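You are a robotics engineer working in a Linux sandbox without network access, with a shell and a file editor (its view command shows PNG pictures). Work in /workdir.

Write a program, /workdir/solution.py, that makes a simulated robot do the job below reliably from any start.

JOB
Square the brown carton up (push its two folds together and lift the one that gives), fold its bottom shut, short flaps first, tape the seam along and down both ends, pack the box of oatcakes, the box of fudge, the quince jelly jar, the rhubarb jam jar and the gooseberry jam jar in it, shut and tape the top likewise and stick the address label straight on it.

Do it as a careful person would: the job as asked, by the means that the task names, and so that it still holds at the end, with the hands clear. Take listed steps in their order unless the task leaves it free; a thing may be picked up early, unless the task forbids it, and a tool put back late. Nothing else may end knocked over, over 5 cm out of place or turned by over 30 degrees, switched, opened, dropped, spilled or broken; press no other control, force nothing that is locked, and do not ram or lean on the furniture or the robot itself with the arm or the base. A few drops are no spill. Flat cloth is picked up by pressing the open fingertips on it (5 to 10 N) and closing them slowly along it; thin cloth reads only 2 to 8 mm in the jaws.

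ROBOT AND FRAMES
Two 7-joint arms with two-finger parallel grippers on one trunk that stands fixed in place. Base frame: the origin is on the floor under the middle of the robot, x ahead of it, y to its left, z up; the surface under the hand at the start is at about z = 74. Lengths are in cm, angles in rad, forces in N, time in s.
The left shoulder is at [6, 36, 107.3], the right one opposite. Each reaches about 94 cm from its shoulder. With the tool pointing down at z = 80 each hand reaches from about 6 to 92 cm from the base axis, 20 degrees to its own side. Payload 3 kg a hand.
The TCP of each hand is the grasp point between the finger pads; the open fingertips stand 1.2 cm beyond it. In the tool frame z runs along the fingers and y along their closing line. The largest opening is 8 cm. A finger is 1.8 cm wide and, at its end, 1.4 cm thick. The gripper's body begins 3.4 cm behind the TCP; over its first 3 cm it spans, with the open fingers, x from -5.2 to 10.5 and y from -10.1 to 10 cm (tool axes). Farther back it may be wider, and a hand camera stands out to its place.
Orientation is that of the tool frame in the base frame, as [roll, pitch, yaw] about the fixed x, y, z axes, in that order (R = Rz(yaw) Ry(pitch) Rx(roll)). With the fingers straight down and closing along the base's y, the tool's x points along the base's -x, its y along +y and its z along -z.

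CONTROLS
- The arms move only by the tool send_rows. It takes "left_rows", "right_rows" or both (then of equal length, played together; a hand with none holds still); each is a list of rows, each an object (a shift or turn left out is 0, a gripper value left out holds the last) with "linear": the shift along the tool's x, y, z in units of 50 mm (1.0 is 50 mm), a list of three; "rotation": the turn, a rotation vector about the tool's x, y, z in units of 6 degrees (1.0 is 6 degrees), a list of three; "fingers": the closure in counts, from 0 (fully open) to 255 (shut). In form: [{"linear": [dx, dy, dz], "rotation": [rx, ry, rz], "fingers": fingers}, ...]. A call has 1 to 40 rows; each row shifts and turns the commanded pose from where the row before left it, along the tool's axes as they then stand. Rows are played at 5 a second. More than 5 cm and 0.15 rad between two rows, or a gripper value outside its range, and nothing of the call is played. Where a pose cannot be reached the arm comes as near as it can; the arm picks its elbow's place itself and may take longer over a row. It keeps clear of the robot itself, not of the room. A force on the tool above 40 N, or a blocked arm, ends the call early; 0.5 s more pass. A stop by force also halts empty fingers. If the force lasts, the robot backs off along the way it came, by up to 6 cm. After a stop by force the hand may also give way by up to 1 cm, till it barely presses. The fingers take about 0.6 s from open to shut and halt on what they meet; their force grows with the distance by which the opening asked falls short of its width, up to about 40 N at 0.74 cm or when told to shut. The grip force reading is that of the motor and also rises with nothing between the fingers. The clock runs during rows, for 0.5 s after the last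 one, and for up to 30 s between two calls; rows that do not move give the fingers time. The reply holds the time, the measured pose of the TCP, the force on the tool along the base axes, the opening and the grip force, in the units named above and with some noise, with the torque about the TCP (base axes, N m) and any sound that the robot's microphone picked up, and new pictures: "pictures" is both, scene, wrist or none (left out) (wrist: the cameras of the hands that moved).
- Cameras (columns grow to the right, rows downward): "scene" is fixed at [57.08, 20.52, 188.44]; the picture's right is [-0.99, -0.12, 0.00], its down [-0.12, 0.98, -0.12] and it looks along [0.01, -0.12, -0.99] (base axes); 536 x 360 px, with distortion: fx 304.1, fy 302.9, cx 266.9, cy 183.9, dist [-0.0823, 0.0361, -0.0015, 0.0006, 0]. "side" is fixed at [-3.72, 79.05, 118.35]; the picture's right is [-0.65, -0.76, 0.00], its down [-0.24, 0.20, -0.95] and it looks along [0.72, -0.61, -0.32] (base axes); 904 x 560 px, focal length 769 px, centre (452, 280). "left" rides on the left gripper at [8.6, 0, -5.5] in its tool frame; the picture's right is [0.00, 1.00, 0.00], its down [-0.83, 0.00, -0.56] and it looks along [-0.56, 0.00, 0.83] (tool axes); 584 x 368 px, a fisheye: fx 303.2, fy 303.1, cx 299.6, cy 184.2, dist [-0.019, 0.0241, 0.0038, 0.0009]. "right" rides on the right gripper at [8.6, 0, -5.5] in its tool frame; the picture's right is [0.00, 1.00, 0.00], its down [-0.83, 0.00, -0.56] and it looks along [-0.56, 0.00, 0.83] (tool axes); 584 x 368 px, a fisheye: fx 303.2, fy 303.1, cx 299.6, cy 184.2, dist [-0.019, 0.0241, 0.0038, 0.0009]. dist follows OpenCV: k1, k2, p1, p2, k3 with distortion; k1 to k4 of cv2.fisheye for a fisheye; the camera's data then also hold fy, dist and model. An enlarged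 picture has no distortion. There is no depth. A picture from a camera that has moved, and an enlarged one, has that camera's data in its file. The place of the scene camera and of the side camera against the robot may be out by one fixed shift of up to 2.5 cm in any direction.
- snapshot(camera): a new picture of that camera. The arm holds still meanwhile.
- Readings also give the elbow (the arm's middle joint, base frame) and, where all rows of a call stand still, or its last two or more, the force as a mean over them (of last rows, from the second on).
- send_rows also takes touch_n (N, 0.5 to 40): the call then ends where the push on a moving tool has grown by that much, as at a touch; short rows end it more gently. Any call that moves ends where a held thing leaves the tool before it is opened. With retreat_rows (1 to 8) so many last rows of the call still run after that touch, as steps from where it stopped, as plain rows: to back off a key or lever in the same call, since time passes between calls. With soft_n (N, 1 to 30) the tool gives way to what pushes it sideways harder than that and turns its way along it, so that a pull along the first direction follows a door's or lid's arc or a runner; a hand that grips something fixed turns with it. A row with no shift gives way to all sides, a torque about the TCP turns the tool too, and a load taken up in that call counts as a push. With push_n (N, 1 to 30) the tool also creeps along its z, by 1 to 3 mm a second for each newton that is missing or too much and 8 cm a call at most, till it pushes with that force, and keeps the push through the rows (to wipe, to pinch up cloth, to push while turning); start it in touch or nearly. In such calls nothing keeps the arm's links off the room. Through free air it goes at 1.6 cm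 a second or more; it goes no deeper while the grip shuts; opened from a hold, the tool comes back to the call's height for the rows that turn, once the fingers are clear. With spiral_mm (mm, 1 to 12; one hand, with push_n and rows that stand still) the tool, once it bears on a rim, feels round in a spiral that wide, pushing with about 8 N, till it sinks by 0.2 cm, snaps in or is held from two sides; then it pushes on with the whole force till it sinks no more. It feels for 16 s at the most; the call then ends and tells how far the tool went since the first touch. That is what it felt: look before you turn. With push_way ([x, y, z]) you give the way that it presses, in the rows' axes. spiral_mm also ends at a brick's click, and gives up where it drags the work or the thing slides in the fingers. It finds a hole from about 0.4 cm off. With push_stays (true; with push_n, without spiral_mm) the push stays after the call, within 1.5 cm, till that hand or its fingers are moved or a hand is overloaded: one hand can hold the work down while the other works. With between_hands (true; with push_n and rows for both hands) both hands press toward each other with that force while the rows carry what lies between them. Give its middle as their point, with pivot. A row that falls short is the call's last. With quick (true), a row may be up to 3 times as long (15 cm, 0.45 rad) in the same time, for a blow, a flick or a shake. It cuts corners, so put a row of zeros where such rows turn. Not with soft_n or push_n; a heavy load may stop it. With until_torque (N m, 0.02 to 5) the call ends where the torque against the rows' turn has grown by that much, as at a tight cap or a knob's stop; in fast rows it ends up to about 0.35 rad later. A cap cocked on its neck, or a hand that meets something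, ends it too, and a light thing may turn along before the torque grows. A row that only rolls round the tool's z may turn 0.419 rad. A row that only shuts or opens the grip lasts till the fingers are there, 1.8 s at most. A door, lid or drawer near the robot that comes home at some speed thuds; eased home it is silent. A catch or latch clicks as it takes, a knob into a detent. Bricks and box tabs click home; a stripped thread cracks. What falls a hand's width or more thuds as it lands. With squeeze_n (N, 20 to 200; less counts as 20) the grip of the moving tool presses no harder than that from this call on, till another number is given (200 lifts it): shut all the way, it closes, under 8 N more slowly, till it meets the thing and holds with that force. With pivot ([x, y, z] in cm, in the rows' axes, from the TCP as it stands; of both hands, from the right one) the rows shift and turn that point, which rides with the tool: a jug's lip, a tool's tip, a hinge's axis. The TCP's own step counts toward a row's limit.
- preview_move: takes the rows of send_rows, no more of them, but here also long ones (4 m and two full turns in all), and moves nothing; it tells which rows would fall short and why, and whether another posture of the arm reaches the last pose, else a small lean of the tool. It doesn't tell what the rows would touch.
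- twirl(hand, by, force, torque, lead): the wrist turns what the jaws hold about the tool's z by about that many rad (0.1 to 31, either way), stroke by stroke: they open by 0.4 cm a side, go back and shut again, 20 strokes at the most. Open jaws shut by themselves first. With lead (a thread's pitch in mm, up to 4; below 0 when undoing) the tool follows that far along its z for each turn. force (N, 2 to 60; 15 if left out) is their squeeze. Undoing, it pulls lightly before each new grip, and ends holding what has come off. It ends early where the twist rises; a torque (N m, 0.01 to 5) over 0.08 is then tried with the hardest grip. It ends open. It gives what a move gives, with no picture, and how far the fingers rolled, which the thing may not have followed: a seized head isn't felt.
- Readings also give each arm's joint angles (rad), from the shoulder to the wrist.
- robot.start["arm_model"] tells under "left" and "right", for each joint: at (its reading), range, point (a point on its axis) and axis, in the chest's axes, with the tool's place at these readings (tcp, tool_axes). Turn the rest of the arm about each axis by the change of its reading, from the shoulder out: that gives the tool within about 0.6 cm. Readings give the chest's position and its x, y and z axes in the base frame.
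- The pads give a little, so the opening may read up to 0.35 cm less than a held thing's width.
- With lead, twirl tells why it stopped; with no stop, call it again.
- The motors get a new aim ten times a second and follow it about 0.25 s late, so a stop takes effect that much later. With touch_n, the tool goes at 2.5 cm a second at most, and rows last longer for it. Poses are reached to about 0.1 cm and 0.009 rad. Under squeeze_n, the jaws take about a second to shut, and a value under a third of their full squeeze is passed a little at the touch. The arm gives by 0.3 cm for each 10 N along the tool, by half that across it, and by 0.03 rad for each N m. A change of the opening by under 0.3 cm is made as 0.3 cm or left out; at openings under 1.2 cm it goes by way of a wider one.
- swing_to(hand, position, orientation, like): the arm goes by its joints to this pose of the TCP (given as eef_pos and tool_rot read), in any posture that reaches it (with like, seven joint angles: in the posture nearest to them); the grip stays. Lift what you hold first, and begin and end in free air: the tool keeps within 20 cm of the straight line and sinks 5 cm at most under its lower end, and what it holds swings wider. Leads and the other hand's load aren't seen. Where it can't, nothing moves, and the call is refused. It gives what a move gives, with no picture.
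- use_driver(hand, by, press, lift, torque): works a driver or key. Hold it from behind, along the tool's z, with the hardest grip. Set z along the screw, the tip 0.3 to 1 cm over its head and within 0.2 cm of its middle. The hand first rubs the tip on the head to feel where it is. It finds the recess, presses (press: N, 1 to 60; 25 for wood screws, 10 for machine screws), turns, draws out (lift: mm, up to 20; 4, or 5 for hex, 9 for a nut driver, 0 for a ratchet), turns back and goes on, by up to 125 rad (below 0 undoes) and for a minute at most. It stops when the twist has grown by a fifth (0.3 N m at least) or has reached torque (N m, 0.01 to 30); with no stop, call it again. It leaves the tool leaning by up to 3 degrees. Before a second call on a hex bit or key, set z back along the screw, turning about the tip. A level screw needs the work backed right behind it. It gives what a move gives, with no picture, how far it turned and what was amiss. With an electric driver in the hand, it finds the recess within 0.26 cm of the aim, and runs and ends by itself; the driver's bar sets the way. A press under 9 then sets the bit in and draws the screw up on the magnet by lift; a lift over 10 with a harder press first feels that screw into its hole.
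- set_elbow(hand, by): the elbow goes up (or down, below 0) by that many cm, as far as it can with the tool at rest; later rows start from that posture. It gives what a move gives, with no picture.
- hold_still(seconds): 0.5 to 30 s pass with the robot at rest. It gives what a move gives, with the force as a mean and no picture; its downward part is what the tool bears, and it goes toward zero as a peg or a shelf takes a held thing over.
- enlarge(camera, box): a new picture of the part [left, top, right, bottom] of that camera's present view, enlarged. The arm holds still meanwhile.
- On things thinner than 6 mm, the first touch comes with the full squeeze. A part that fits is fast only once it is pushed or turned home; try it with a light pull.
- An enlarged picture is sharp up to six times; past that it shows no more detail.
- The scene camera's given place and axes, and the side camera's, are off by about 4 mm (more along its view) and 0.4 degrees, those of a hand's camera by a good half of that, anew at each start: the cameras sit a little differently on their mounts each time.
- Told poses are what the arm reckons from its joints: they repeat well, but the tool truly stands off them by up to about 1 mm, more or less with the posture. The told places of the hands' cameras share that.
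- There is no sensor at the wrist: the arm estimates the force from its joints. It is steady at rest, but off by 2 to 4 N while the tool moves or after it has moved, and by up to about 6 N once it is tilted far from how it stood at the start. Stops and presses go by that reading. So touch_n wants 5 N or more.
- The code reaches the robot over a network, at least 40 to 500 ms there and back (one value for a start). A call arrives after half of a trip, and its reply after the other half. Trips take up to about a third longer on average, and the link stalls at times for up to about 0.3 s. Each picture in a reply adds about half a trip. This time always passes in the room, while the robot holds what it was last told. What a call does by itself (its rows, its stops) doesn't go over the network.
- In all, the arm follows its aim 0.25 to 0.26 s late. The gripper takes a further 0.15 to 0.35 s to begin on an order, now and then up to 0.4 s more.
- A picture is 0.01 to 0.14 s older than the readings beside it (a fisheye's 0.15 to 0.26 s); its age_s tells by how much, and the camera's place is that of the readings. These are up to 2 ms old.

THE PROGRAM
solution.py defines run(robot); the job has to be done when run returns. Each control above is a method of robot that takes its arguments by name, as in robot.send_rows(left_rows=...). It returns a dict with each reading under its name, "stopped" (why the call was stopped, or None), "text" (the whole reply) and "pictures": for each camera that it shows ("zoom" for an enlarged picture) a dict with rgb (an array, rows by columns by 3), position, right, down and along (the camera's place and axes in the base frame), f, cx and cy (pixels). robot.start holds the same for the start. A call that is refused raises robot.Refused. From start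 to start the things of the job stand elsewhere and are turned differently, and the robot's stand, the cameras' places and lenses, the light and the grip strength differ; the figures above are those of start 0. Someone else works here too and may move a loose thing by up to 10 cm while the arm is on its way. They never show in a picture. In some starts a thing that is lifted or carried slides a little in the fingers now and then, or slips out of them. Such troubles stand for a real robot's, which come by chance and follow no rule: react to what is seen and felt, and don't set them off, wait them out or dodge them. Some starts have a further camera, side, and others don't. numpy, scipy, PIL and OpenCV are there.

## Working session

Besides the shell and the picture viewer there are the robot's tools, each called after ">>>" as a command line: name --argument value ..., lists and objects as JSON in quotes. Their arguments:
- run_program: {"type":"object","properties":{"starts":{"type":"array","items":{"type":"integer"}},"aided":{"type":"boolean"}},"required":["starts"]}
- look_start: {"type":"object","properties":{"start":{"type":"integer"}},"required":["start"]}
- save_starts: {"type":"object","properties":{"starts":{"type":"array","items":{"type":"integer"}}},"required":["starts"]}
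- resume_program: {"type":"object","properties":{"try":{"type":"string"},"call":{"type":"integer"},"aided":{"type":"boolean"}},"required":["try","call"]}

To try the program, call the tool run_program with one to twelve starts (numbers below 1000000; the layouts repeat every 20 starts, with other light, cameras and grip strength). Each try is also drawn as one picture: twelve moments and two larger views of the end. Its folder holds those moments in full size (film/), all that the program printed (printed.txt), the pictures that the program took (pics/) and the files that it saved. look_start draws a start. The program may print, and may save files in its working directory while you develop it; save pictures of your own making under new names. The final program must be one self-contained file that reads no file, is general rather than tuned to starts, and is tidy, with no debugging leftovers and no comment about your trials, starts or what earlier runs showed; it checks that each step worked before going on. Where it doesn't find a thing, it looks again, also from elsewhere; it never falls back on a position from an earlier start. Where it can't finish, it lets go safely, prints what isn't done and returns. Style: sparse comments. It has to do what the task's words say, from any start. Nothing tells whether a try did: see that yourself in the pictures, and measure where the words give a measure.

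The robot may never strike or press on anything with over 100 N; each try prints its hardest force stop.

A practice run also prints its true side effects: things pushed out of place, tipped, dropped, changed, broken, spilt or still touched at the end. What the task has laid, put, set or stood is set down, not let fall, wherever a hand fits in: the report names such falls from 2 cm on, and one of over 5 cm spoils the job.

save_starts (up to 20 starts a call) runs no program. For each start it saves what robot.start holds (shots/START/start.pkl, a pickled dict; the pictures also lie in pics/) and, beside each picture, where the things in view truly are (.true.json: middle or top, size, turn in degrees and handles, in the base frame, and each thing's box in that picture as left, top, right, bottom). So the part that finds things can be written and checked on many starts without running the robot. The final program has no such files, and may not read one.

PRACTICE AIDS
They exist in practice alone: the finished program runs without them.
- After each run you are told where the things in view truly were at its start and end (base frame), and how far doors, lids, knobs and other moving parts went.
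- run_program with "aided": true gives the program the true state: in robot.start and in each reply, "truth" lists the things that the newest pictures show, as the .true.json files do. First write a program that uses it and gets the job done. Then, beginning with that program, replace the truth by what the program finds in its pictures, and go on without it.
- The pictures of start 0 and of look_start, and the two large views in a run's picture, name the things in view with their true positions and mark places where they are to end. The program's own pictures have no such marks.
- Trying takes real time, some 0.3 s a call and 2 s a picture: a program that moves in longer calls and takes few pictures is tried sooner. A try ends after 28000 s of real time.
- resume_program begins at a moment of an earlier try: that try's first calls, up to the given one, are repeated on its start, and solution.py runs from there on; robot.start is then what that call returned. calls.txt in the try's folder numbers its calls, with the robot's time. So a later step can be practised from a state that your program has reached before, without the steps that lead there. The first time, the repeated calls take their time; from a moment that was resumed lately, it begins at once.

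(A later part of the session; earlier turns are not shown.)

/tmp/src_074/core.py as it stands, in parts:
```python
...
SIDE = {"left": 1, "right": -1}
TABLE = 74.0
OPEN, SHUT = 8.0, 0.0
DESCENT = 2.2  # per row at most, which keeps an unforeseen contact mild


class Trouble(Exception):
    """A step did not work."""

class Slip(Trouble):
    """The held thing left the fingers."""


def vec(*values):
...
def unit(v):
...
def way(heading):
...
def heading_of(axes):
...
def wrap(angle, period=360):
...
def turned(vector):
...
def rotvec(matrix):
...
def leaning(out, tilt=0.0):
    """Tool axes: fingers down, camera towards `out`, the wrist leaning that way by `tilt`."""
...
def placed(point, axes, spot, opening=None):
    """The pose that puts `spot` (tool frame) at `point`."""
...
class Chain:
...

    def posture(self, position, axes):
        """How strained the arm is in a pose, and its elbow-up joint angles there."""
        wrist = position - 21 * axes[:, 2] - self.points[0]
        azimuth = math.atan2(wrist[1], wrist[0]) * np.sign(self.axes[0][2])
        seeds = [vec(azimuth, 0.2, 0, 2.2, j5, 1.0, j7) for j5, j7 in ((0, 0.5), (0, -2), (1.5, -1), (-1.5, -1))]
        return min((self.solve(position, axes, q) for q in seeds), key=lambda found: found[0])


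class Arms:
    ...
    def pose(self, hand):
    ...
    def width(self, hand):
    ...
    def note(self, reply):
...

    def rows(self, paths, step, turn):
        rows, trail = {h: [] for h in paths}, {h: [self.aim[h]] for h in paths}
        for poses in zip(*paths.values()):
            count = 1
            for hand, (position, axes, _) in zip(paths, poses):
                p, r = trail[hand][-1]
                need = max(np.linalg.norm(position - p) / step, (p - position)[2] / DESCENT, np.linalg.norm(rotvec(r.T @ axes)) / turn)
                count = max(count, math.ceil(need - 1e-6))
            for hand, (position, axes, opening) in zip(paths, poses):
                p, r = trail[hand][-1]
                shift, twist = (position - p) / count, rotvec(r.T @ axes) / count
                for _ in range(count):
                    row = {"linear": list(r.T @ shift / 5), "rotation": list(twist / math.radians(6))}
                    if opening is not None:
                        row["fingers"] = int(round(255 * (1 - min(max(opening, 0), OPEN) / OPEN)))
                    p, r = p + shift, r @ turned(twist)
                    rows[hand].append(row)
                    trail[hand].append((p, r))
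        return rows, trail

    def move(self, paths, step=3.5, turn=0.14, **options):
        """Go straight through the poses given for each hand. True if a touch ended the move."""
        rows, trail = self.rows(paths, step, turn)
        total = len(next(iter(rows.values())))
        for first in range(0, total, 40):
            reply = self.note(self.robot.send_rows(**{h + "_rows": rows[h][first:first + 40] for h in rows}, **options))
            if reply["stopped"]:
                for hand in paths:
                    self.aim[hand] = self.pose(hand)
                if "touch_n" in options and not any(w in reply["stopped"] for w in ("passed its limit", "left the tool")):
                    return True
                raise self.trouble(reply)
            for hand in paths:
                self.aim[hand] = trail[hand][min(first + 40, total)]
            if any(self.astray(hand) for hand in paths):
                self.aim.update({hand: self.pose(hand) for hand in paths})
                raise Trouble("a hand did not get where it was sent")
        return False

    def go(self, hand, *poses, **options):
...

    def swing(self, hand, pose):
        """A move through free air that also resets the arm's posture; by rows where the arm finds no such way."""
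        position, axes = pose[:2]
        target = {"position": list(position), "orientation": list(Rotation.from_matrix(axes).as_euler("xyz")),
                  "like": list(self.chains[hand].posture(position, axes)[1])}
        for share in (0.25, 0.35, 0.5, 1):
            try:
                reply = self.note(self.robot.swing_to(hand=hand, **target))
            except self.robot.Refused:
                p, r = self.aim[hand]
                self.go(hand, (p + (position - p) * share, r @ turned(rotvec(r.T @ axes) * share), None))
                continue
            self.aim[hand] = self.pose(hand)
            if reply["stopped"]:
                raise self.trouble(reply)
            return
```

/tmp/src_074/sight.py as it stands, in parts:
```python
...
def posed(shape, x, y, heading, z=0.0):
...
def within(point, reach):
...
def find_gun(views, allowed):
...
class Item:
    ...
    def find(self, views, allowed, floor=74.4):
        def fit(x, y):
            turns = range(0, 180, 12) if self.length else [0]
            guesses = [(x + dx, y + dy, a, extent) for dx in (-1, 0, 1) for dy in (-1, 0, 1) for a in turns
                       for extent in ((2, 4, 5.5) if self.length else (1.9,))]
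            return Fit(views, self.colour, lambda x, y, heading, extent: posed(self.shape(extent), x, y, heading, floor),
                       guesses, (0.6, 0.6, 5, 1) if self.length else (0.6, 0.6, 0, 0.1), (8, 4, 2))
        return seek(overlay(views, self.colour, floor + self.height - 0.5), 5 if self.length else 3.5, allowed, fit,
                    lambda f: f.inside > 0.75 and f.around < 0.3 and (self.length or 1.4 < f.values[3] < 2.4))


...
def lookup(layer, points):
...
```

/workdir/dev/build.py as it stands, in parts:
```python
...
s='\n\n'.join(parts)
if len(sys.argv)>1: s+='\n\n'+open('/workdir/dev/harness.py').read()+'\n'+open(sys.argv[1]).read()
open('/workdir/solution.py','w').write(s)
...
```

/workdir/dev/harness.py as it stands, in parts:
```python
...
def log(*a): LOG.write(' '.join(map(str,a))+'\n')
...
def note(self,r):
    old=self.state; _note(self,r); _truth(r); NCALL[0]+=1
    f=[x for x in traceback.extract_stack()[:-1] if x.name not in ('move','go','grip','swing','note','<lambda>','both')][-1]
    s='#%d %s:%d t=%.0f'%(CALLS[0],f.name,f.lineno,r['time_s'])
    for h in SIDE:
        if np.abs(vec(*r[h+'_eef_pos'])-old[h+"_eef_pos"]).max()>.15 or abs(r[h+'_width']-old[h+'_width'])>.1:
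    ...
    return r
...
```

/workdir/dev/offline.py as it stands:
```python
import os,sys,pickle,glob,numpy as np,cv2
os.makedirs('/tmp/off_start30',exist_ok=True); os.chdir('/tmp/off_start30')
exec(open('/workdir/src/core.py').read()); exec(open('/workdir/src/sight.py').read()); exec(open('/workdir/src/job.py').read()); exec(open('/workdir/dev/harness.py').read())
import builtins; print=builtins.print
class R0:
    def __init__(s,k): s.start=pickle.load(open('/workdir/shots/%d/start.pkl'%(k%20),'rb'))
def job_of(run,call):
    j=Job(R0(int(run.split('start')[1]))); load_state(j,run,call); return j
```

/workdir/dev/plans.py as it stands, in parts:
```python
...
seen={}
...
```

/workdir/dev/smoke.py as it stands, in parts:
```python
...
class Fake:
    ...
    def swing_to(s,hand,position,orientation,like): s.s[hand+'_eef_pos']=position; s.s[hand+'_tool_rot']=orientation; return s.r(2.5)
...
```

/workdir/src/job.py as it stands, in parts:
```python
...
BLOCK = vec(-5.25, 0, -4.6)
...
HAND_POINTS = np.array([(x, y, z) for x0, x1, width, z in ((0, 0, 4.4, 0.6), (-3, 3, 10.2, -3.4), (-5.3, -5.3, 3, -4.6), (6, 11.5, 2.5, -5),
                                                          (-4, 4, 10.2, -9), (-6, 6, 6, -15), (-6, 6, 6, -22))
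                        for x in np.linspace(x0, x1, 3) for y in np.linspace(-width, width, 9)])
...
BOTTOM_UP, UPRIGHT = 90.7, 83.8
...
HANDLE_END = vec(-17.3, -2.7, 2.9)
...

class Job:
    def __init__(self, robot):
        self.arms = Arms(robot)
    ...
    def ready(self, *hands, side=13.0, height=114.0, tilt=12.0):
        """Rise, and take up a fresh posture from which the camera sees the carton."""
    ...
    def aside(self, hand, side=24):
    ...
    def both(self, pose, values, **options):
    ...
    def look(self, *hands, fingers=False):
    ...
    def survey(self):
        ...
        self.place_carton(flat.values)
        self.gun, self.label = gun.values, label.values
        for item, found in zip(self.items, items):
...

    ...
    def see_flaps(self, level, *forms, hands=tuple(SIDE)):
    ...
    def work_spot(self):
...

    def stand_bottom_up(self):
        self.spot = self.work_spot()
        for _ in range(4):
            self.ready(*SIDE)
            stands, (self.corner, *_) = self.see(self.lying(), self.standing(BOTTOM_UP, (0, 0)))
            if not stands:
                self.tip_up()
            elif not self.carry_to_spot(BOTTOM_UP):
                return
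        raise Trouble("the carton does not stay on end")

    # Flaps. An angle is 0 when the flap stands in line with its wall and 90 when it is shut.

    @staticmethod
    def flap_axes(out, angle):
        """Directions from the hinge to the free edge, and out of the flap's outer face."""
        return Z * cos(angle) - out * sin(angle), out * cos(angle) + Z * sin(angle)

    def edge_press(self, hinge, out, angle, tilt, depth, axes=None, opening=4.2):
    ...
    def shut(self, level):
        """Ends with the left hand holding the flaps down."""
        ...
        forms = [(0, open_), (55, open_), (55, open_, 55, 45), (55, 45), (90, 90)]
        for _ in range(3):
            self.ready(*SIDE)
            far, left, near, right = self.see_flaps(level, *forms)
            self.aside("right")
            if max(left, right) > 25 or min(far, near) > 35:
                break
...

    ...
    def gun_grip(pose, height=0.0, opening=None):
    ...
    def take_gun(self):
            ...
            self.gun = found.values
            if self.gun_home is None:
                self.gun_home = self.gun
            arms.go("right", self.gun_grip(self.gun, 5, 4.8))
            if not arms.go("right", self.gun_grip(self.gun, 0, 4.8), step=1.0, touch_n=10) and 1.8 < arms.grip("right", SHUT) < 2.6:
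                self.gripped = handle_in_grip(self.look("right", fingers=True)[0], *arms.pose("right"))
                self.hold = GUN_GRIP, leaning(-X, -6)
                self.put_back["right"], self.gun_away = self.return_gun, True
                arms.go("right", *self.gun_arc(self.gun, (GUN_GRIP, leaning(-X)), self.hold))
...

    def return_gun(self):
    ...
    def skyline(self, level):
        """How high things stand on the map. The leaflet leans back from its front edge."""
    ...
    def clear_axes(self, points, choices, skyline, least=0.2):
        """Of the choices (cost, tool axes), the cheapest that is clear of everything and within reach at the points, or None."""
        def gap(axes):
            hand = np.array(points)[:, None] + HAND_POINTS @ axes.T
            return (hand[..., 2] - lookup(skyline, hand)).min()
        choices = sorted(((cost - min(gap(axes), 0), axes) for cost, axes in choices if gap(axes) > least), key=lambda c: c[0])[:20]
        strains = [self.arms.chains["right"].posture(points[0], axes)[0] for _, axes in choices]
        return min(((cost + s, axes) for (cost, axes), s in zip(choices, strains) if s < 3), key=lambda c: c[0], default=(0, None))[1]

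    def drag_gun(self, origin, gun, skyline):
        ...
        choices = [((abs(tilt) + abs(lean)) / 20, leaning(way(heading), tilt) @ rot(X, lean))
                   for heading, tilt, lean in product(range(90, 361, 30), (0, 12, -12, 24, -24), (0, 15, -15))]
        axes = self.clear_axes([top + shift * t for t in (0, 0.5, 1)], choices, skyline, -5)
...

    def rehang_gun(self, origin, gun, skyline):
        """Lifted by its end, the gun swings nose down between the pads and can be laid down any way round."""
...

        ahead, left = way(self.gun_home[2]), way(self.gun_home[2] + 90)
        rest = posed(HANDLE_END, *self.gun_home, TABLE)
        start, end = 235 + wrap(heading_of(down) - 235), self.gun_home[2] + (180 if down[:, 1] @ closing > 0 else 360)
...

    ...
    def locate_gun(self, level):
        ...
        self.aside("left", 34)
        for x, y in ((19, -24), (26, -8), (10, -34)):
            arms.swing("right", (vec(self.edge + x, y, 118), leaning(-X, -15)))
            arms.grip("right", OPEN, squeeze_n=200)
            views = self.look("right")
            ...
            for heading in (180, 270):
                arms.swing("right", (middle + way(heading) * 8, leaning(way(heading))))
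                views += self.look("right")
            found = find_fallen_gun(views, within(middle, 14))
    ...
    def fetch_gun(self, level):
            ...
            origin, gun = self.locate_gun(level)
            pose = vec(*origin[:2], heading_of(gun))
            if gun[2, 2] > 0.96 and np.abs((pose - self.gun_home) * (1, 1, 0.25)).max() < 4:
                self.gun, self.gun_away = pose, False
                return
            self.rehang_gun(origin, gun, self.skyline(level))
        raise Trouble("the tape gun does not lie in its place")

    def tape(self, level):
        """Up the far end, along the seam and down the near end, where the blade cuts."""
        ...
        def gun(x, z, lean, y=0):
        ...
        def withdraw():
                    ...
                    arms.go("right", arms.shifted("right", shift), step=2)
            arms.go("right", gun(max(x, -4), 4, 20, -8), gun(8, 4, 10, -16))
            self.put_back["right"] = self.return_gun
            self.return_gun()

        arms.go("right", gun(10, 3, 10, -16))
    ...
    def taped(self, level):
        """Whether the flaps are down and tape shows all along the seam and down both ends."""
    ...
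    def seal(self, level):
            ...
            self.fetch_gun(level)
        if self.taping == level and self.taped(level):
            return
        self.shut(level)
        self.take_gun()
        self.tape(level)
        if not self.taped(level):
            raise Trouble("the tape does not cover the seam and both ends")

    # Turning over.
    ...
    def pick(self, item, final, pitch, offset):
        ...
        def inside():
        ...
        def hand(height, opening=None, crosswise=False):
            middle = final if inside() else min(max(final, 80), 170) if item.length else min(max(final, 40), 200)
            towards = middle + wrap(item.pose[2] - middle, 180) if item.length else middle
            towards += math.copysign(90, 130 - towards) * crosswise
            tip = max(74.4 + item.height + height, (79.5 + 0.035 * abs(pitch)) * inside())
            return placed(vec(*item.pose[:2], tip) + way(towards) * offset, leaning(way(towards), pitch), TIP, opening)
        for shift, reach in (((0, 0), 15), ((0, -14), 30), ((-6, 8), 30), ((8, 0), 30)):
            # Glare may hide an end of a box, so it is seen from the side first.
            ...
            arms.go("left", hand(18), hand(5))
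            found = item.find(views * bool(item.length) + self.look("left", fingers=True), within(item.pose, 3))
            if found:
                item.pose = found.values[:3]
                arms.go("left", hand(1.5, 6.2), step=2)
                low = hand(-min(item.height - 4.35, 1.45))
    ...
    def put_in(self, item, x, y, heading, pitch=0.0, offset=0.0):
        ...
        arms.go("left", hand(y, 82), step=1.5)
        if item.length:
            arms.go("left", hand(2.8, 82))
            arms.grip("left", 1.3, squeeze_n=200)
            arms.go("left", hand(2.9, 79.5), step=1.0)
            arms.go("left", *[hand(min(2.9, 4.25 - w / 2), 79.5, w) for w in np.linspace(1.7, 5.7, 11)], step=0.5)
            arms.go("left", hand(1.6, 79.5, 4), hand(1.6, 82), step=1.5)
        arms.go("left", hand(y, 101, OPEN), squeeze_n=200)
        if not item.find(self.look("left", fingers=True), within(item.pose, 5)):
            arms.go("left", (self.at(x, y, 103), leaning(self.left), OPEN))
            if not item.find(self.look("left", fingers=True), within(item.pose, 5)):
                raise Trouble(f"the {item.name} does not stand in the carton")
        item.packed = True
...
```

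```bash
cd /workdir && python3 - <<'EOF'
p='src/core.py'; s=open(p).read()
s=s.replace("""    def rows(self, paths, step, turn):
        rows, trail = {h: [] for h in paths}, {h: [self.aim[h]] for h in paths}
        for poses in zip(*paths.values()):
""","""    def within_reach(self, hand, pose):
        \"\"\"The pose, with the wrist leant towards the shoulder if the arm is too short for it.\"\"\"
        position, axes, *rest = pose
        arm = self.chains[hand].wrist(position, axes)
        return position, turned(unit(np.cross(arm, Z)) * max(np.linalg.norm(arm) - REACH, 0) / WRIST) @ axes, *rest

    def rows(self, paths, step, turn):
        rows, trail = {h: [] for h in paths}, {h: [self.aim[h]] for h in paths}
        for poses in zip(*([self.within_reach(h, pose) for pose in paths[h]] for h in paths)):
""")
s=s.replace("        position, axes = pose[:2]\n        target","        position, axes = self.within_reach(hand, pose)[:2]\n        target")
s=s.replace("""    def posture(self, position, axes):
        \"\"\"How strained the arm is in a pose, and its elbow-up joint angles there.\"\"\"
        wrist = position - 21 * axes[:, 2] - self.points[0]
""","""    def wrist(self, position, axes):
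        \"\"\"From the shoulder to the wrist.\"\"\"
        return position - WRIST * axes[:, 2] - self.points[1]

    def posture(self, position, axes):
        \"\"\"How strained the arm is in a pose, and its elbow-up joint angles there.\"\"\"
        wrist = self.wrist(position, axes)
""")
s=s.replace("OPEN, SHUT = 8.0, 0.0\n","OPEN, SHUT = 8.0, 0.0\nWRIST, REACH = 21.0, 78.8  # from the wrist to the TCP, and at most to the shoulder\n")
open(p,'w').write(s)
p='src/job.py'; s=open(p).read()
s=s.replace("""            middle = final if inside() else min(max(final, 80), 170) if item.length else min(max(final, 40), 200)
            towards = middle + wrap(item.pose[2] - middle, 180) if item.length else middle
            towards += math.copysign(90, 130 - towards) * crosswise
""","""            if item.length:
                middle = final if inside() else min(max(final, 80), 170)
                towards = middle + wrap(item.pose[2] - middle, 180)
                towards += math.copysign(90, 130 - towards) * crosswise
            elif inside():
                towards = final
            elif np.linalg.norm(item.pose[:2] - (6, 36)) > 68:
                towards = 160 if pitch > 0 else 30
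            else:
                towards = min(max(final, 40), 200)
""")
s=s.replace("""        for shift, reach in (((0, 0), 15), ((0, -14), 30), ((-6, 8), 30), ((8, 0), 30)):""","""        for shift, reach in (((0, 0), 15), ((0, -14), 30), ((-6, 8), 30), ((5, 0), 30)):""")
s=s.replace("""            found = item.find(views * bool(item.length) + self.look("left", fingers=True), within(item.pose, 3))
            if found:
                item.pose = found.values[:3]
""","""            closer = item.find(views * bool(item.length) + self.look("left", fingers=True), within(item.pose, 3))
            if closer or any(shift):
                item.pose = (closer or found).values[:3]
""")
open(p,'w').write(s)
p='src/sight.py'; s=open(p).read()
s=s.replace("lambda f: f.inside > 0.75 and f.around < 0.3 and (self.length or 1.4 < f.values[3] < 2.4))","lambda f: f.around < 0.3 and (f.inside > 0.6 if self.length else f.inside > 0.75 and 1.4 < f.values[3] < 2.4))")
open(p,'w').write(s)
EOF
ls runs/074_start52/state*; cat > /tmp/t.py <<'EOF'
def trial(robot):
    job=JOB[0]=Job(robot); a=job.arms
    def q(t): log(t,np.round(a.state['right_joint angles'],2),a.state['right_elbow'],a.pose('right')[0],a.width('right'))
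    q('start'); p,R=a.pose('right'); log('want',a.chains['right'].posture(p,R))
    for by in (40,40):
        try: a.note(robot.set_elbow(hand='right',by=by))
        except robot.Refused as e: pass
        q('elbow')
    for dz in (0,8):
      for like in (True,False):
        t={"position": list(p+Z*dz), "orientation": list(Rotation.from_matrix(R).as_euler("xyz"))}
        if like: t['like']=list(a.chains['right'].posture(p+Z*dz,R)[1])
        try: a.note(robot.swing_to(hand='right',**t))
        except robot.Refused as e: pass
        q('swing %s %s'%(dz,like))
EOF
python3 dev/build.py /tmp/t.py; sed -n '229,236p' runs/074_start52/calls.txt
```

```text
runs/074_start52/state_0000_0.pkl
runs/074_start52/state_0008_1.pkl
runs/074_start52/state_0016_2.pkl
runs/074_start52/state_0041_3.pkl
runs/074_start52/state_0060_4.pkl
229 456.4 s send_rows
230 457.2 s send_rows
231 460.5 s send_rows
232 460.6 s snapshot
233 462.0 s send_rows
234 464.6 s hold_still
235 464.6 s snapshot
236 466.4 s send_rows
```

>>> resume_program --try "runs/074_start52" --call 231 --aided true

```text
start 52: the program ran to its end; ended at 471 s after 6 calls; force stops 0; side effects: parcel gun is still touched; picture: runs/076_start52/film.png
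truly, at the start (base frame, cm): brown carton middle [46.3, 13.9, 74.2], turned -74.0 degrees; box of oatcakes middle [61.1, 41.3, 77.4], turned -119.0 degrees; brown carton inside top [42.2, 12.7, 81.3], turned -74.0 degrees; box of fudge middle [50.0, 39.6, 77.1], turned -119.0 degrees; quince jelly jar middle [45.3, 53.1, 77.5], turned -119.0 degrees; rhubarb jam jar middle [41.8, 44.8, 77.5], turned -119.0 degrees; gooseberry jam jar middle [53.2, 48.7, 77.5], turned -119.0 degrees; address label middle [51.2, -42.0, 81.5], turned -73.0 degrees; carton leaflet middle [78.8, 5.4, 87.3], turned -82.0 degrees; brown carton back top flap middle [58.2, 2.8, 75.1], turned to 0.0 degrees (shut 90.0, open 0.0); brown carton back wall middle [50.2, 0.5, 75.1], turned to 178.0 degrees (shut 90.0, open 0.0); brown carton front top flap middle [54.3, 16.3, 74.2], turned to 0.0 degrees (shut 90.0, open 0.0); brown carton left top flap middle [53.1, 19.0, 74.8], turned to 0.0 degrees (shut 90.0, open 0.0); brown carton back bottom flap middle [42.1, -1.9, 75.1], turned to 0.0 degrees (shut 90.0, open 0.0); brown carton left wall middle [45.4, 16.8, 74.8], turned to 2.0 degrees (shut 90.0, open 0.0); preserves tray middle [51.4, 44.5, 74.5], turned -119.0 degrees
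truly, at the end (base frame, cm): brown carton middle [50.3, 16.7, 85.9], turned 171.0 degrees; box of oatcakes middle [61.1, 41.3, 77.4], turned -119.0 degrees; brown carton inside top [49.2, 9.6, 90.1], turned 171.0 degrees; box of fudge middle [50.0, 39.6, 77.1], turned -119.0 degrees; quince jelly jar middle [45.3, 53.1, 77.5], turned -119.0 degrees; rhubarb jam jar middle [41.8, 44.8, 77.5], turned -119.0 degrees; gooseberry jam jar middle [53.2, 48.7, 77.5], turned -119.0 degrees; address label middle [51.2, -42.0, 81.5], turned -73.0 degrees; red tape gun middle [56.5, -8.4, 117.8], turned -22.0 degrees; brown carton front bottom flap middle [49.7, 13.2, 90.7], turned to 90.3 degrees (shut 90.0, open 0.0); brown carton left bottom flap middle [55.5, 8.7, 90.3], turned to 90.0 degrees (shut 90.0, open 0.0); brown carton right bottom flap middle [42.4, 10.6, 90.3], turned to 90.0 degrees (shut 90.0, open 0.0); brown carton left wall middle [59.0, 8.0, 85.9], turned to 87.9 degrees (shut 90.0, open 0.0); brown carton back bottom flap middle [48.1, 6.1, 90.7], turned to 90.3 degrees (shut 90.0, open 0.0); brown carton front top flap middle [50.3, 16.6, 77.5], turned to 1.4 degrees (shut 90.0, open 0.0); brown carton right wall middle [38.9, 11.3, 85.9], turned to 87.9 degrees (shut 90.0, open 0.0)
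truly, parts that move: brown carton back top flap turns from 90 (shut) to 0 (open) degrees: 0 at the start, -1 to 5 on the way, 0.5 at the end; brown carton back wall turns from 90 (shut) to 0 (open) degrees: 178 at the start, 45 to 178 on the way, 92.1 at the end; brown carton front top flap turns from 90 (shut) to 0 (open) degrees: 0 at the start, -0.4 to 3.9 on the way, 1.4 at the end; brown carton left top flap turns from 90 (shut) to 0 (open) degrees: 0 at the start, 0 to 0.1 on the way, 0.1 at the end; brown carton back bottom flap turns from 90 (shut) to 0 (open) degrees: 0 at the start, -1.9 to 90.3 on the way, 90.3 at the end; brown carton left wall turns from 90 (shut) to 0 (open) degrees: 2 at the start, 2 to 135 on the way, 87.9 at the end; brown carton left bottom flap turns from 90 (shut) to 0 (open) degrees: 0 at the start, 0 to 101.5 on the way, 90 at the end; brown carton front bottom flap turns from 90 (shut) to 0 (open) degrees: 0 at the start, -0.9 to 90.3 on the way, 90.3 at the end
```

```bash
cd /workdir; cut -c1-220 runs/076_start52/log.txt; diff -rq src /tmp/src_074
```

```text
start [ 2.2  -1.7  -1.24  1.99  2.45 -0.5  -0.97] [30.87, -57.1, 105.81] [ 53.92  -9.17 113.57] 2.19
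want (np.float64(0.019901391967629082), array([ 0.21, -0.1 , -0.02,  2.42,  1.83,  1.32,  0.61]))
#1 trial:1817 t=462 | [50.3, 16.7, 85.9] 171.0/90 Bw=92 lw=88 right hand out of reach, approached as far as the arm can: row 1
elbow [ 2.17 -1.59 -1.34  1.95  2.78 -0.46 -1.27] [30.48, -57.49, 108.5] [ 53.93  -9.19 113.61] 2.19
#2 trial:1817 t=463 right hand out of reach, approached as far as the arm can: row 1
elbow [ 2.17 -1.59 -1.34  1.95  2.78 -0.46 -1.26] [30.48, -57.49, 108.5] [ 53.92  -9.19 113.61] 2.19
#3 trial:1824 t=468
swing 0 True [ 0.22 -0.1  -0.02  2.42  1.84  1.31  0.61] [10.98, -35.08, 139.6] [ 53.87  -9.09 113.63] 2.19
#4 trial:1824 t=469
swing 0 False [ 0.22 -0.1  -0.03  2.42  1.83  1.31  0.61] [11.11, -35.08, 139.61] [ 53.93  -9.18 113.58] 2.19
#5 trial:1824 t=470 R[ 53.9  -9.1 121.5] F[ 2 -3 -4] w2.19
swing 8 True [ 0.22 -0.22 -0.02  2.36  1.79  1.26  0.79] [7.09, -35.89, 139.9] [ 53.93  -9.13 121.53] 2.19
#6 trial:1824 t=471
swing 8 False [ 0.22 -0.22 -0.02  2.36  1.79  1.26  0.79] [7.09, -35.89, 139.9] [ 53.94  -9.13 121.56] 2.19
Files src/core.py and /tmp/src_074/core.py differ
Files src/job.py and /tmp/src_074/job.py differ
Files src/sight.py and /tmp/src_074/sight.py differ
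```

```bash
cd /workdir && python3 - <<'EOF'
p='src/core.py'; s=open(p).read()
s=s.replace('''class Slip(Trouble):
    """The held thing left the fingers."""
''','''class Astray(Trouble):
    """A hand did not get where it was sent."""
''')
s=s.replace('''    @staticmethod
    def trouble(reply):
        return (Slip if "left the tool" in reply["stopped"] else Trouble)(reply["stopped"])

''','')
s=s.replace('raise self.trouble(reply)','raise Trouble(reply["stopped"])')
s=s.replace('raise Trouble("a hand did not get where it was sent")','raise Astray("a hand did not get where it was sent")')
s=s.replace('''        arm = self.chains[hand].wrist(position, axes)
        return position, turned(unit(np.cross(arm, Z)) * max(np.linalg.norm(arm) - REACH, 0) / WRIST) @ axes, *rest
''','''        for _ in range(3):
            arm = self.chains[hand].wrist(position, axes)
            axes = turned(unit(np.cross(arm, Z)) * np.clip((np.linalg.norm(arm) - REACH) / WRIST, 0, 0.25)) @ axes
        return position, axes, *rest
''')
i=s.index('    def swing(self, hand, pose):')
s=s[:i]+'''    def try_swing(self, hand, position, axes):
        try:
            reply = self.note(self.robot.swing_to(hand=hand, position=list(position), like=list(self.chains[hand].posture(position, axes)[1]),
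                                                  orientation=list(Rotation.from_matrix(axes).as_euler("xyz"))))
        except self.robot.Refused:
            return False
        self.aim[hand] = self.pose(hand)
        if reply["stopped"]:
            raise Trouble(reply["stopped"])
        return True

    def swing(self, hand, pose):
        """A move through free air that also resets the arm's posture; by rows where the arm finds no such way."""
        position, axes = self.within_reach(hand, pose)[:2]
        for share in (0.25, 0.35, 0.5, 0.7, 1):
            if self.try_swing(hand, position, axes):
                return
            p, r = self.aim[hand]
            try:
                self.go(hand, (p + (position - p) * share, r @ turned(rotvec(r.T @ axes) * share), None))
            except Astray:
                if share == 1:
                    raise
                # The arm is wound up against its joint limits.
                with suppress(self.robot.Refused):
                    self.note(self.robot.set_elbow(hand=hand, by=30))
                self.try_swing(hand, self.aim[hand][0] + Z * 3, self.aim[hand][1])
'''
open(p,'w').write(s)

p='src/job.py'; s=open(p).read()
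s=s.replace('''    def stand_bottom_up(self):
''','''    def realign(self, level, slack=1.0):
        """Slide the carton back to its spot between the hands' bodies. True if that was needed."""
        if np.linalg.norm(self.centre - self.spot) < 3.5 * slack and abs(self.heading - 1.5) < 7.5 * slack:
            return False

        def squeeze(hand, share, gap, height=0):
            out = way(self.heading * (1 - share) + 90 * SIDE[hand])
            middle = self.centre + (self.spot - self.centre) * share + Z * (max(level - 4.5, 82.6) + height)
            return placed(middle + out * (7.35 + gap), leaning(out, 12), BLOCK, SHUT)
        self.ready(*SIDE)
        self.both(squeeze, [(0, 3, 22), (0, 1.5, 0)])
        self.both(squeeze, [(0, -0.6)], step=0.5)
        self.both(squeeze, [(share, -0.6) for share in np.linspace(0, 1, 9)], step=1.0, turn=0.06)
        self.both(squeeze, [(1, 1.5), (1, 3, 22)], step=2)
        self.centre, self.heading = self.spot, 0.0
        return True

    def stand_bottom_up(self):
''')
s=s.replace('''        for _ in range(3):
            self.ready(*SIDE)
            far, left, near, right = self.see_flaps(level, *forms)
            self.aside("right")
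''','''        for attempt in range(5):
            self.ready(*SIDE)
            far, left, near, right = self.see_flaps(level, *forms)
            if attempt < 2 and min(left, right) > -12 and self.realign(level):
                continue
            self.aside("right")
''')
s=s.replace('''        if self.taping == level and self.taped(level):
            return
        self.shut(level)
        self.take_gun()
        self.tape(level)
        if not self.taped(level):
            raise Trouble("the tape does not cover the seam and both ends")
''','''        if not (self.taping == level and self.taped(level)):
            self.shut(level)
            self.take_gun()
            self.tape(level)
            if not self.taped(level):
                raise Trouble("the tape does not cover the seam and both ends")
        self.realign(level, 1.6)
''')
s=s.replace('''            arms.go("right", gun(max(x, -4), 4, 20, -8), gun(8, 4, 10, -16))
            self.put_back["right"] = self.return_gun
            self.return_gun()
''','''            with suppress(Astray):
                arms.go("right", gun(max(x, -4), 4, 20, -8), gun(max(x, 3), 4, 10, -15))
            self.put_back["right"] = self.return_gun
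            if abs(arms.state["right_joint angles"][2]) > 0.9:
                arms.swing("right", gun(4, 10, 10, -20))
            arms.go("right", gun(2, 4, 10, -17), gun(2, TABLE + 5.5 - level, 10, -17))
            self.return_gun()
''')
s=s.replace('''            if self.gun_home is None:
                self.gun_home = self.gun
''','''            if self.gun_home is None:
                self.gun_home = self.gun
''')
s=s.replace('''            arms.go("right", self.gun_grip(self.gun, 5, 4.8))
            if not arms.go(''','''            self.gun_away = True
            arms.go("right", self.gun_grip(self.gun, 5, 4.8))
            if not arms.go(''')
s=s.replace('''self.put_back["right"], self.gun_away = self.return_gun, True''','''self.put_back["right"] = self.return_gun''')
s=s.replace('''        for _ in range(4):
            arms.swing("right", self.gun_grip(self.gun + (3, 0, 0), 28))
            found = find_gun(self.look("right"), within(self.gun, 20))
            if not found:
                continue
            self.gun = found.values
            if self.gun_home is None:
                self.gun_home = self.gun
            self.gun_away = True
''','''        self.gun_away = True
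        for offset in ((3, 0, 0), (8, 5, 0), (-2, -4, 20)):
            arms.swing("right", self.gun_grip(self.gun + offset, 28))
            found = find_gun(self.look("right"), within(self.gun, 20))
            if not found:
                continue
            self.gun = found.values
''')
s=s.replace('self.gun, self.label = gun.values, label.values','self.gun, self.gun_home, self.label = gun.values, gun.values, label.values')
s=s.replace('''        def gap(axes):
            hand = np.array(points)[:, None] + HAND_POINTS @ axes.T
            return (hand[..., 2] - lookup(skyline, hand)).min()
        choices = sorted(((cost - min(gap(axes), 0), axes) for cost, axes in choices if gap(axes) > least), key=lambda c: c[0])[:20]
        strains = [self.arms.chains["right"].posture(points[0], axes)[0] for _, axes in choices]
''','''        chain = self.arms.chains["right"]
        choices = [(cost, axes, headroom(points, axes, skyline)) for cost, axes in choices if np.linalg.norm(chain.wrist(points[0], axes)) < REACH]
        choices = sorted(((cost - min(gap, 0), axes) for cost, axes, gap in choices if gap > least), key=lambda c: c[0])[:20]
        strains = [chain.posture(points[0], axes)[0] for _, axes in choices]
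''')
s=s.replace('''class Job:
''','''def headroom(points, axes, skyline):
    """How high the hand stays above everything with its TCP at the points."""
    hand = np.array(points)[:, None] + HAND_POINTS @ axes.T
    return (hand[..., 2] - lookup(skyline, hand)).min()


class Job:
''')
s=s.replace('''        for x, y in ((19, -24), (26, -8), (10, -34)):
            arms.swing("right", (vec(self.edge + x, y, 118), leaning(-X, -15)))
''','''        for x, y, tilt in ((19, -24, -15), (26, -8, -15), (10, -34, -15), (30, -38, 15)):
            arms.swing("right", (vec(self.edge + x, y, 118), leaning(-X, tilt)))
''')
s=s.replace('''                arms.swing("right", (middle + way(heading) * 8, leaning(way(heading))))
''','''                arms.swing("right", (np.minimum(middle + way(heading) * 8, (82, 99, 106)), leaning(way(heading))))
''')
s=s.replace('''            pose = vec(*origin[:2], heading_of(gun))
            if gun[2, 2] > 0.96 and np.abs((pose - self.gun_home) * (1, 1, 0.25)).max() < 4:
                self.gun, self.gun_away = pose, False
                return
            self.rehang_gun(origin, gun, self.skyline(level))
''','''            pose, skyline = vec(*origin[:2], heading_of(gun)), self.skyline(level)
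            grip, axes, _ = self.gun_grip(pose)
            if gun[2, 2] > 0.96 and np.abs((pose - self.gun_home) * (1, 1, 0.25)).max() < 4 and headroom([grip], axes, skyline) > 0:
                self.gun, self.gun_away = pose, False
                return
            self.rehang_gun(origin, gun, skyline)
''')
s=s.replace("rest = posed(HANDLE_END, *self.gun_home, TABLE)","rest = posed(HANDLE_END + Y, *self.gun_home, TABLE)")
s=s.replace("product(range(90, 361, 30), (0, 12, -12, 24, -24), (0, 15, -15))","product(range(90, 361, 30), (0, 12, -12, 24, -24, 36), (0, 15, -15))")
open(p,'w').write(s)
EOF
grep -n "Slip\|gun_home" src/*.py dev/*.py | cut -c1-170; cat >> dev/plans.py <<'EOF'
for k,(run,call) in sorted(seen.items()):
    j=job_of(run,call); j.spot=j.centre=j.work_spot(); j.heading=0; j.gun_home=j.gun; sk=j.skyline(BOTTOM_UP)
    print(k,[round(headroom([j.gun_grip(j.gun+(0,dy,0))[0]],j.gun_grip(j.gun)[1],sk),2) for dy in (2,1,0,-1,-2,-3)],end='; ')
EOF
sed -i 's/^for k,(run,call) in sorted(seen.items()):\n    j=job_of(run,call); t=/X/' dev/plans.py; python3 dev/plans.py | tail -1
```

```text
src/job.py:42:        self.gun = self.gun_home = self.gripped = self.hold = self.taping = self.label = None
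src/job.py:154:        self.gun, self.gun_home, self.label = gun.values, gun.values, label.values
src/job.py:547:        arc = self.gun_arc(self.gun_home, (self.hold[0], leaning(-X)), self.hold)[::-1]
src/job.py:553:        self.gun, self.gun_away = self.gun_home, False
src/job.py:559:        leaflet = (self.to_any < 0.7) & (MAP[..., 0] > self.edge + 30) & (distances(feeder) > 3) & ~within(self.gun_home, 14)
src/job.py:625:        ahead, left = way(self.gun_home[2]), way(self.gun_home[2] + 90)
src/job.py:626:        rest = posed(HANDLE_END + Y, *self.gun_home, TABLE)
src/job.py:627:        start, end = 235 + wrap(heading_of(down) - 235), self.gun_home[2] + (180 if down[:, 1] @ closing > 0 else 360)
src/job.py:673:            if gun[2, 2] > 0.96 and np.abs((pose - self.gun_home) * (1, 1, 0.25)).max() < 4 and headroom([grip], axes, skyline) > 0:
src/sight.py:328:        raise Slip("the tape gun is not in the fingers as it should be")
dev/job_ctx3.py:135:        self.gun_home = grip, axes
dev/job_ctx3.py:140:        grip, axes = self.gun_home
dev/job_ctx5.py:29:        self.gun = self.gun_home = self.label = None
dev/job_ctx5.py:371:            if self.gun_home is None:
dev/job_ctx5.py:372:                self.gun_home = self.gun
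dev/job_ctx5.py:386:        arc = self.gun_arc(self.gun_home, (self.hold[0], leaning(-X)), self.hold)[::-1]
dev/job_ctx5.py:391:        self.gun = self.gun_home
0 [np.float64(0.05), np.float64(0.05), np.float64(0.05), np.float64(-3.95), np.float64(-3.95), np.float64(-3.95)]; 1 [np.float64(0.05), np.float64(0.05), np.float64(0.05), np.float64(0.05), np.float64(-3.95), np.float64(-3.95)]; 2 [np.float64(0.05), np.float64(0.05), np.float64(0.05), np.float64(0.05), np.float64(-3.95), np.float64(-3.95)]; 3 [np.float64(0.05), np.float64(0.05), np.float64(0.05), np.float64(0.05), np.float64(-3.95), np.float64(-3.95)]; 5 [np.float64(0.05), np.float64(0.05), np.float64(0.05), np.float64(0.05), np.float64(-3.95), np.float64(-3.95)]; 6 [np.float64(0.05), np.float64(0.05), np.float64(0.05), np.float64(0.05), np.float64(0.05), np.float64(0.05)]; 7 [np.float64(0.05), np.float64(0.05), np.float64(0.05), np.float64(0.05), np.float64(-3.95), np.float64(-3.95)]; 8 [np.float64(0.05), np.float64(0.05), np.float64(0.05), np.float64(0.05), np.float64(0.05), np.float64(0.05)]; 10 [np.float64(0.05), np.float64(0.05), np.float64(0.05), np.float64(0.05), np.float64(-3.95), np.float64(-3.95)]; 11 [np.float64(0.05), np.float64(0.05), np.float64(0.05), np.float64(0.05), np.float64(0.05), np.float64(0.05)]; 12 [np.float64(3.65), np.float64(0.05), np.float64(0.05), np.float64(0.05), np.float64(0.05), np.float64(0.05)]; 13 [np.float64(0.05), np.float64(0.05), np.float64(0.05), np.float64(0.05), np.float64(0.05), np.float64(-3.95)]; 14 [np.float64(0.05), np.float64(0.05), np.float64(0.05), np.float64(0.05), np.float64(0.05), np.float64(-3.95)]; 15 [np.float64(0.05), np.float64(0.05), np.float64(0.05), np.float64(0.05), np.float64(0.05), np.float64(-3.95)]; 16 [np.float64(0.05), np.float64(0.05), np.float64(0.05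), np.float64(0.05), np.float64(0.05), np.float64(-3.95)]; 17 [np.float64(0.05), np.float64(0.05), np.float64(0.05), np.float64(0.05), np.float64(0.05), np.float64(0.05)]; 18 [np.float64(0.05), np.float64(0.05), np.float64(0.05), np.float64(0.05), np.float64(0.05), np.float64(0.05)]; 19 [np.float64(0.05), np.float64(0.05), np.float64(0.05), np.float64(0.05), np.float64(-3.95), np.float64(-3.95)]; 
```

```bash
cd /workdir && sed -i 's/raise Slip(/raise Trouble(/' src/sight.py && python3 - <<'EOF'
p='src/job.py'; s=open(p).read()
s=s.replace('''            self.gun = found.values
''','''            self.gun = found.values
            if self.gripped is None:
                self.gun_home = self.gun
''')
s=s.replace("grip, axes, _ = self.gun_grip(pose)\n","grip, axes, _ = self.gun_grip(pose + Y * 0.6)\n")
open(p,'w').write(s)
p='dev/harness.py'; s=open(p).read()
s=s.replace("('move','go','grip','swing','note','<lambda>','both')","('move','go','grip','swing','try_swing','note','<lambda>','both')")
open(p,'w').write(s)
EOF
python3 dev/build.py dev/whole.py && python3 dev/smoke.py 3 2>/dev/null | tail -5 | cut -c1-200
```

```text
=== STEP 7 shutting and taping the top call 256 t=488
=== STEP 8 sticking the label on call 334 t=662
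=== END call 372 t=739
```

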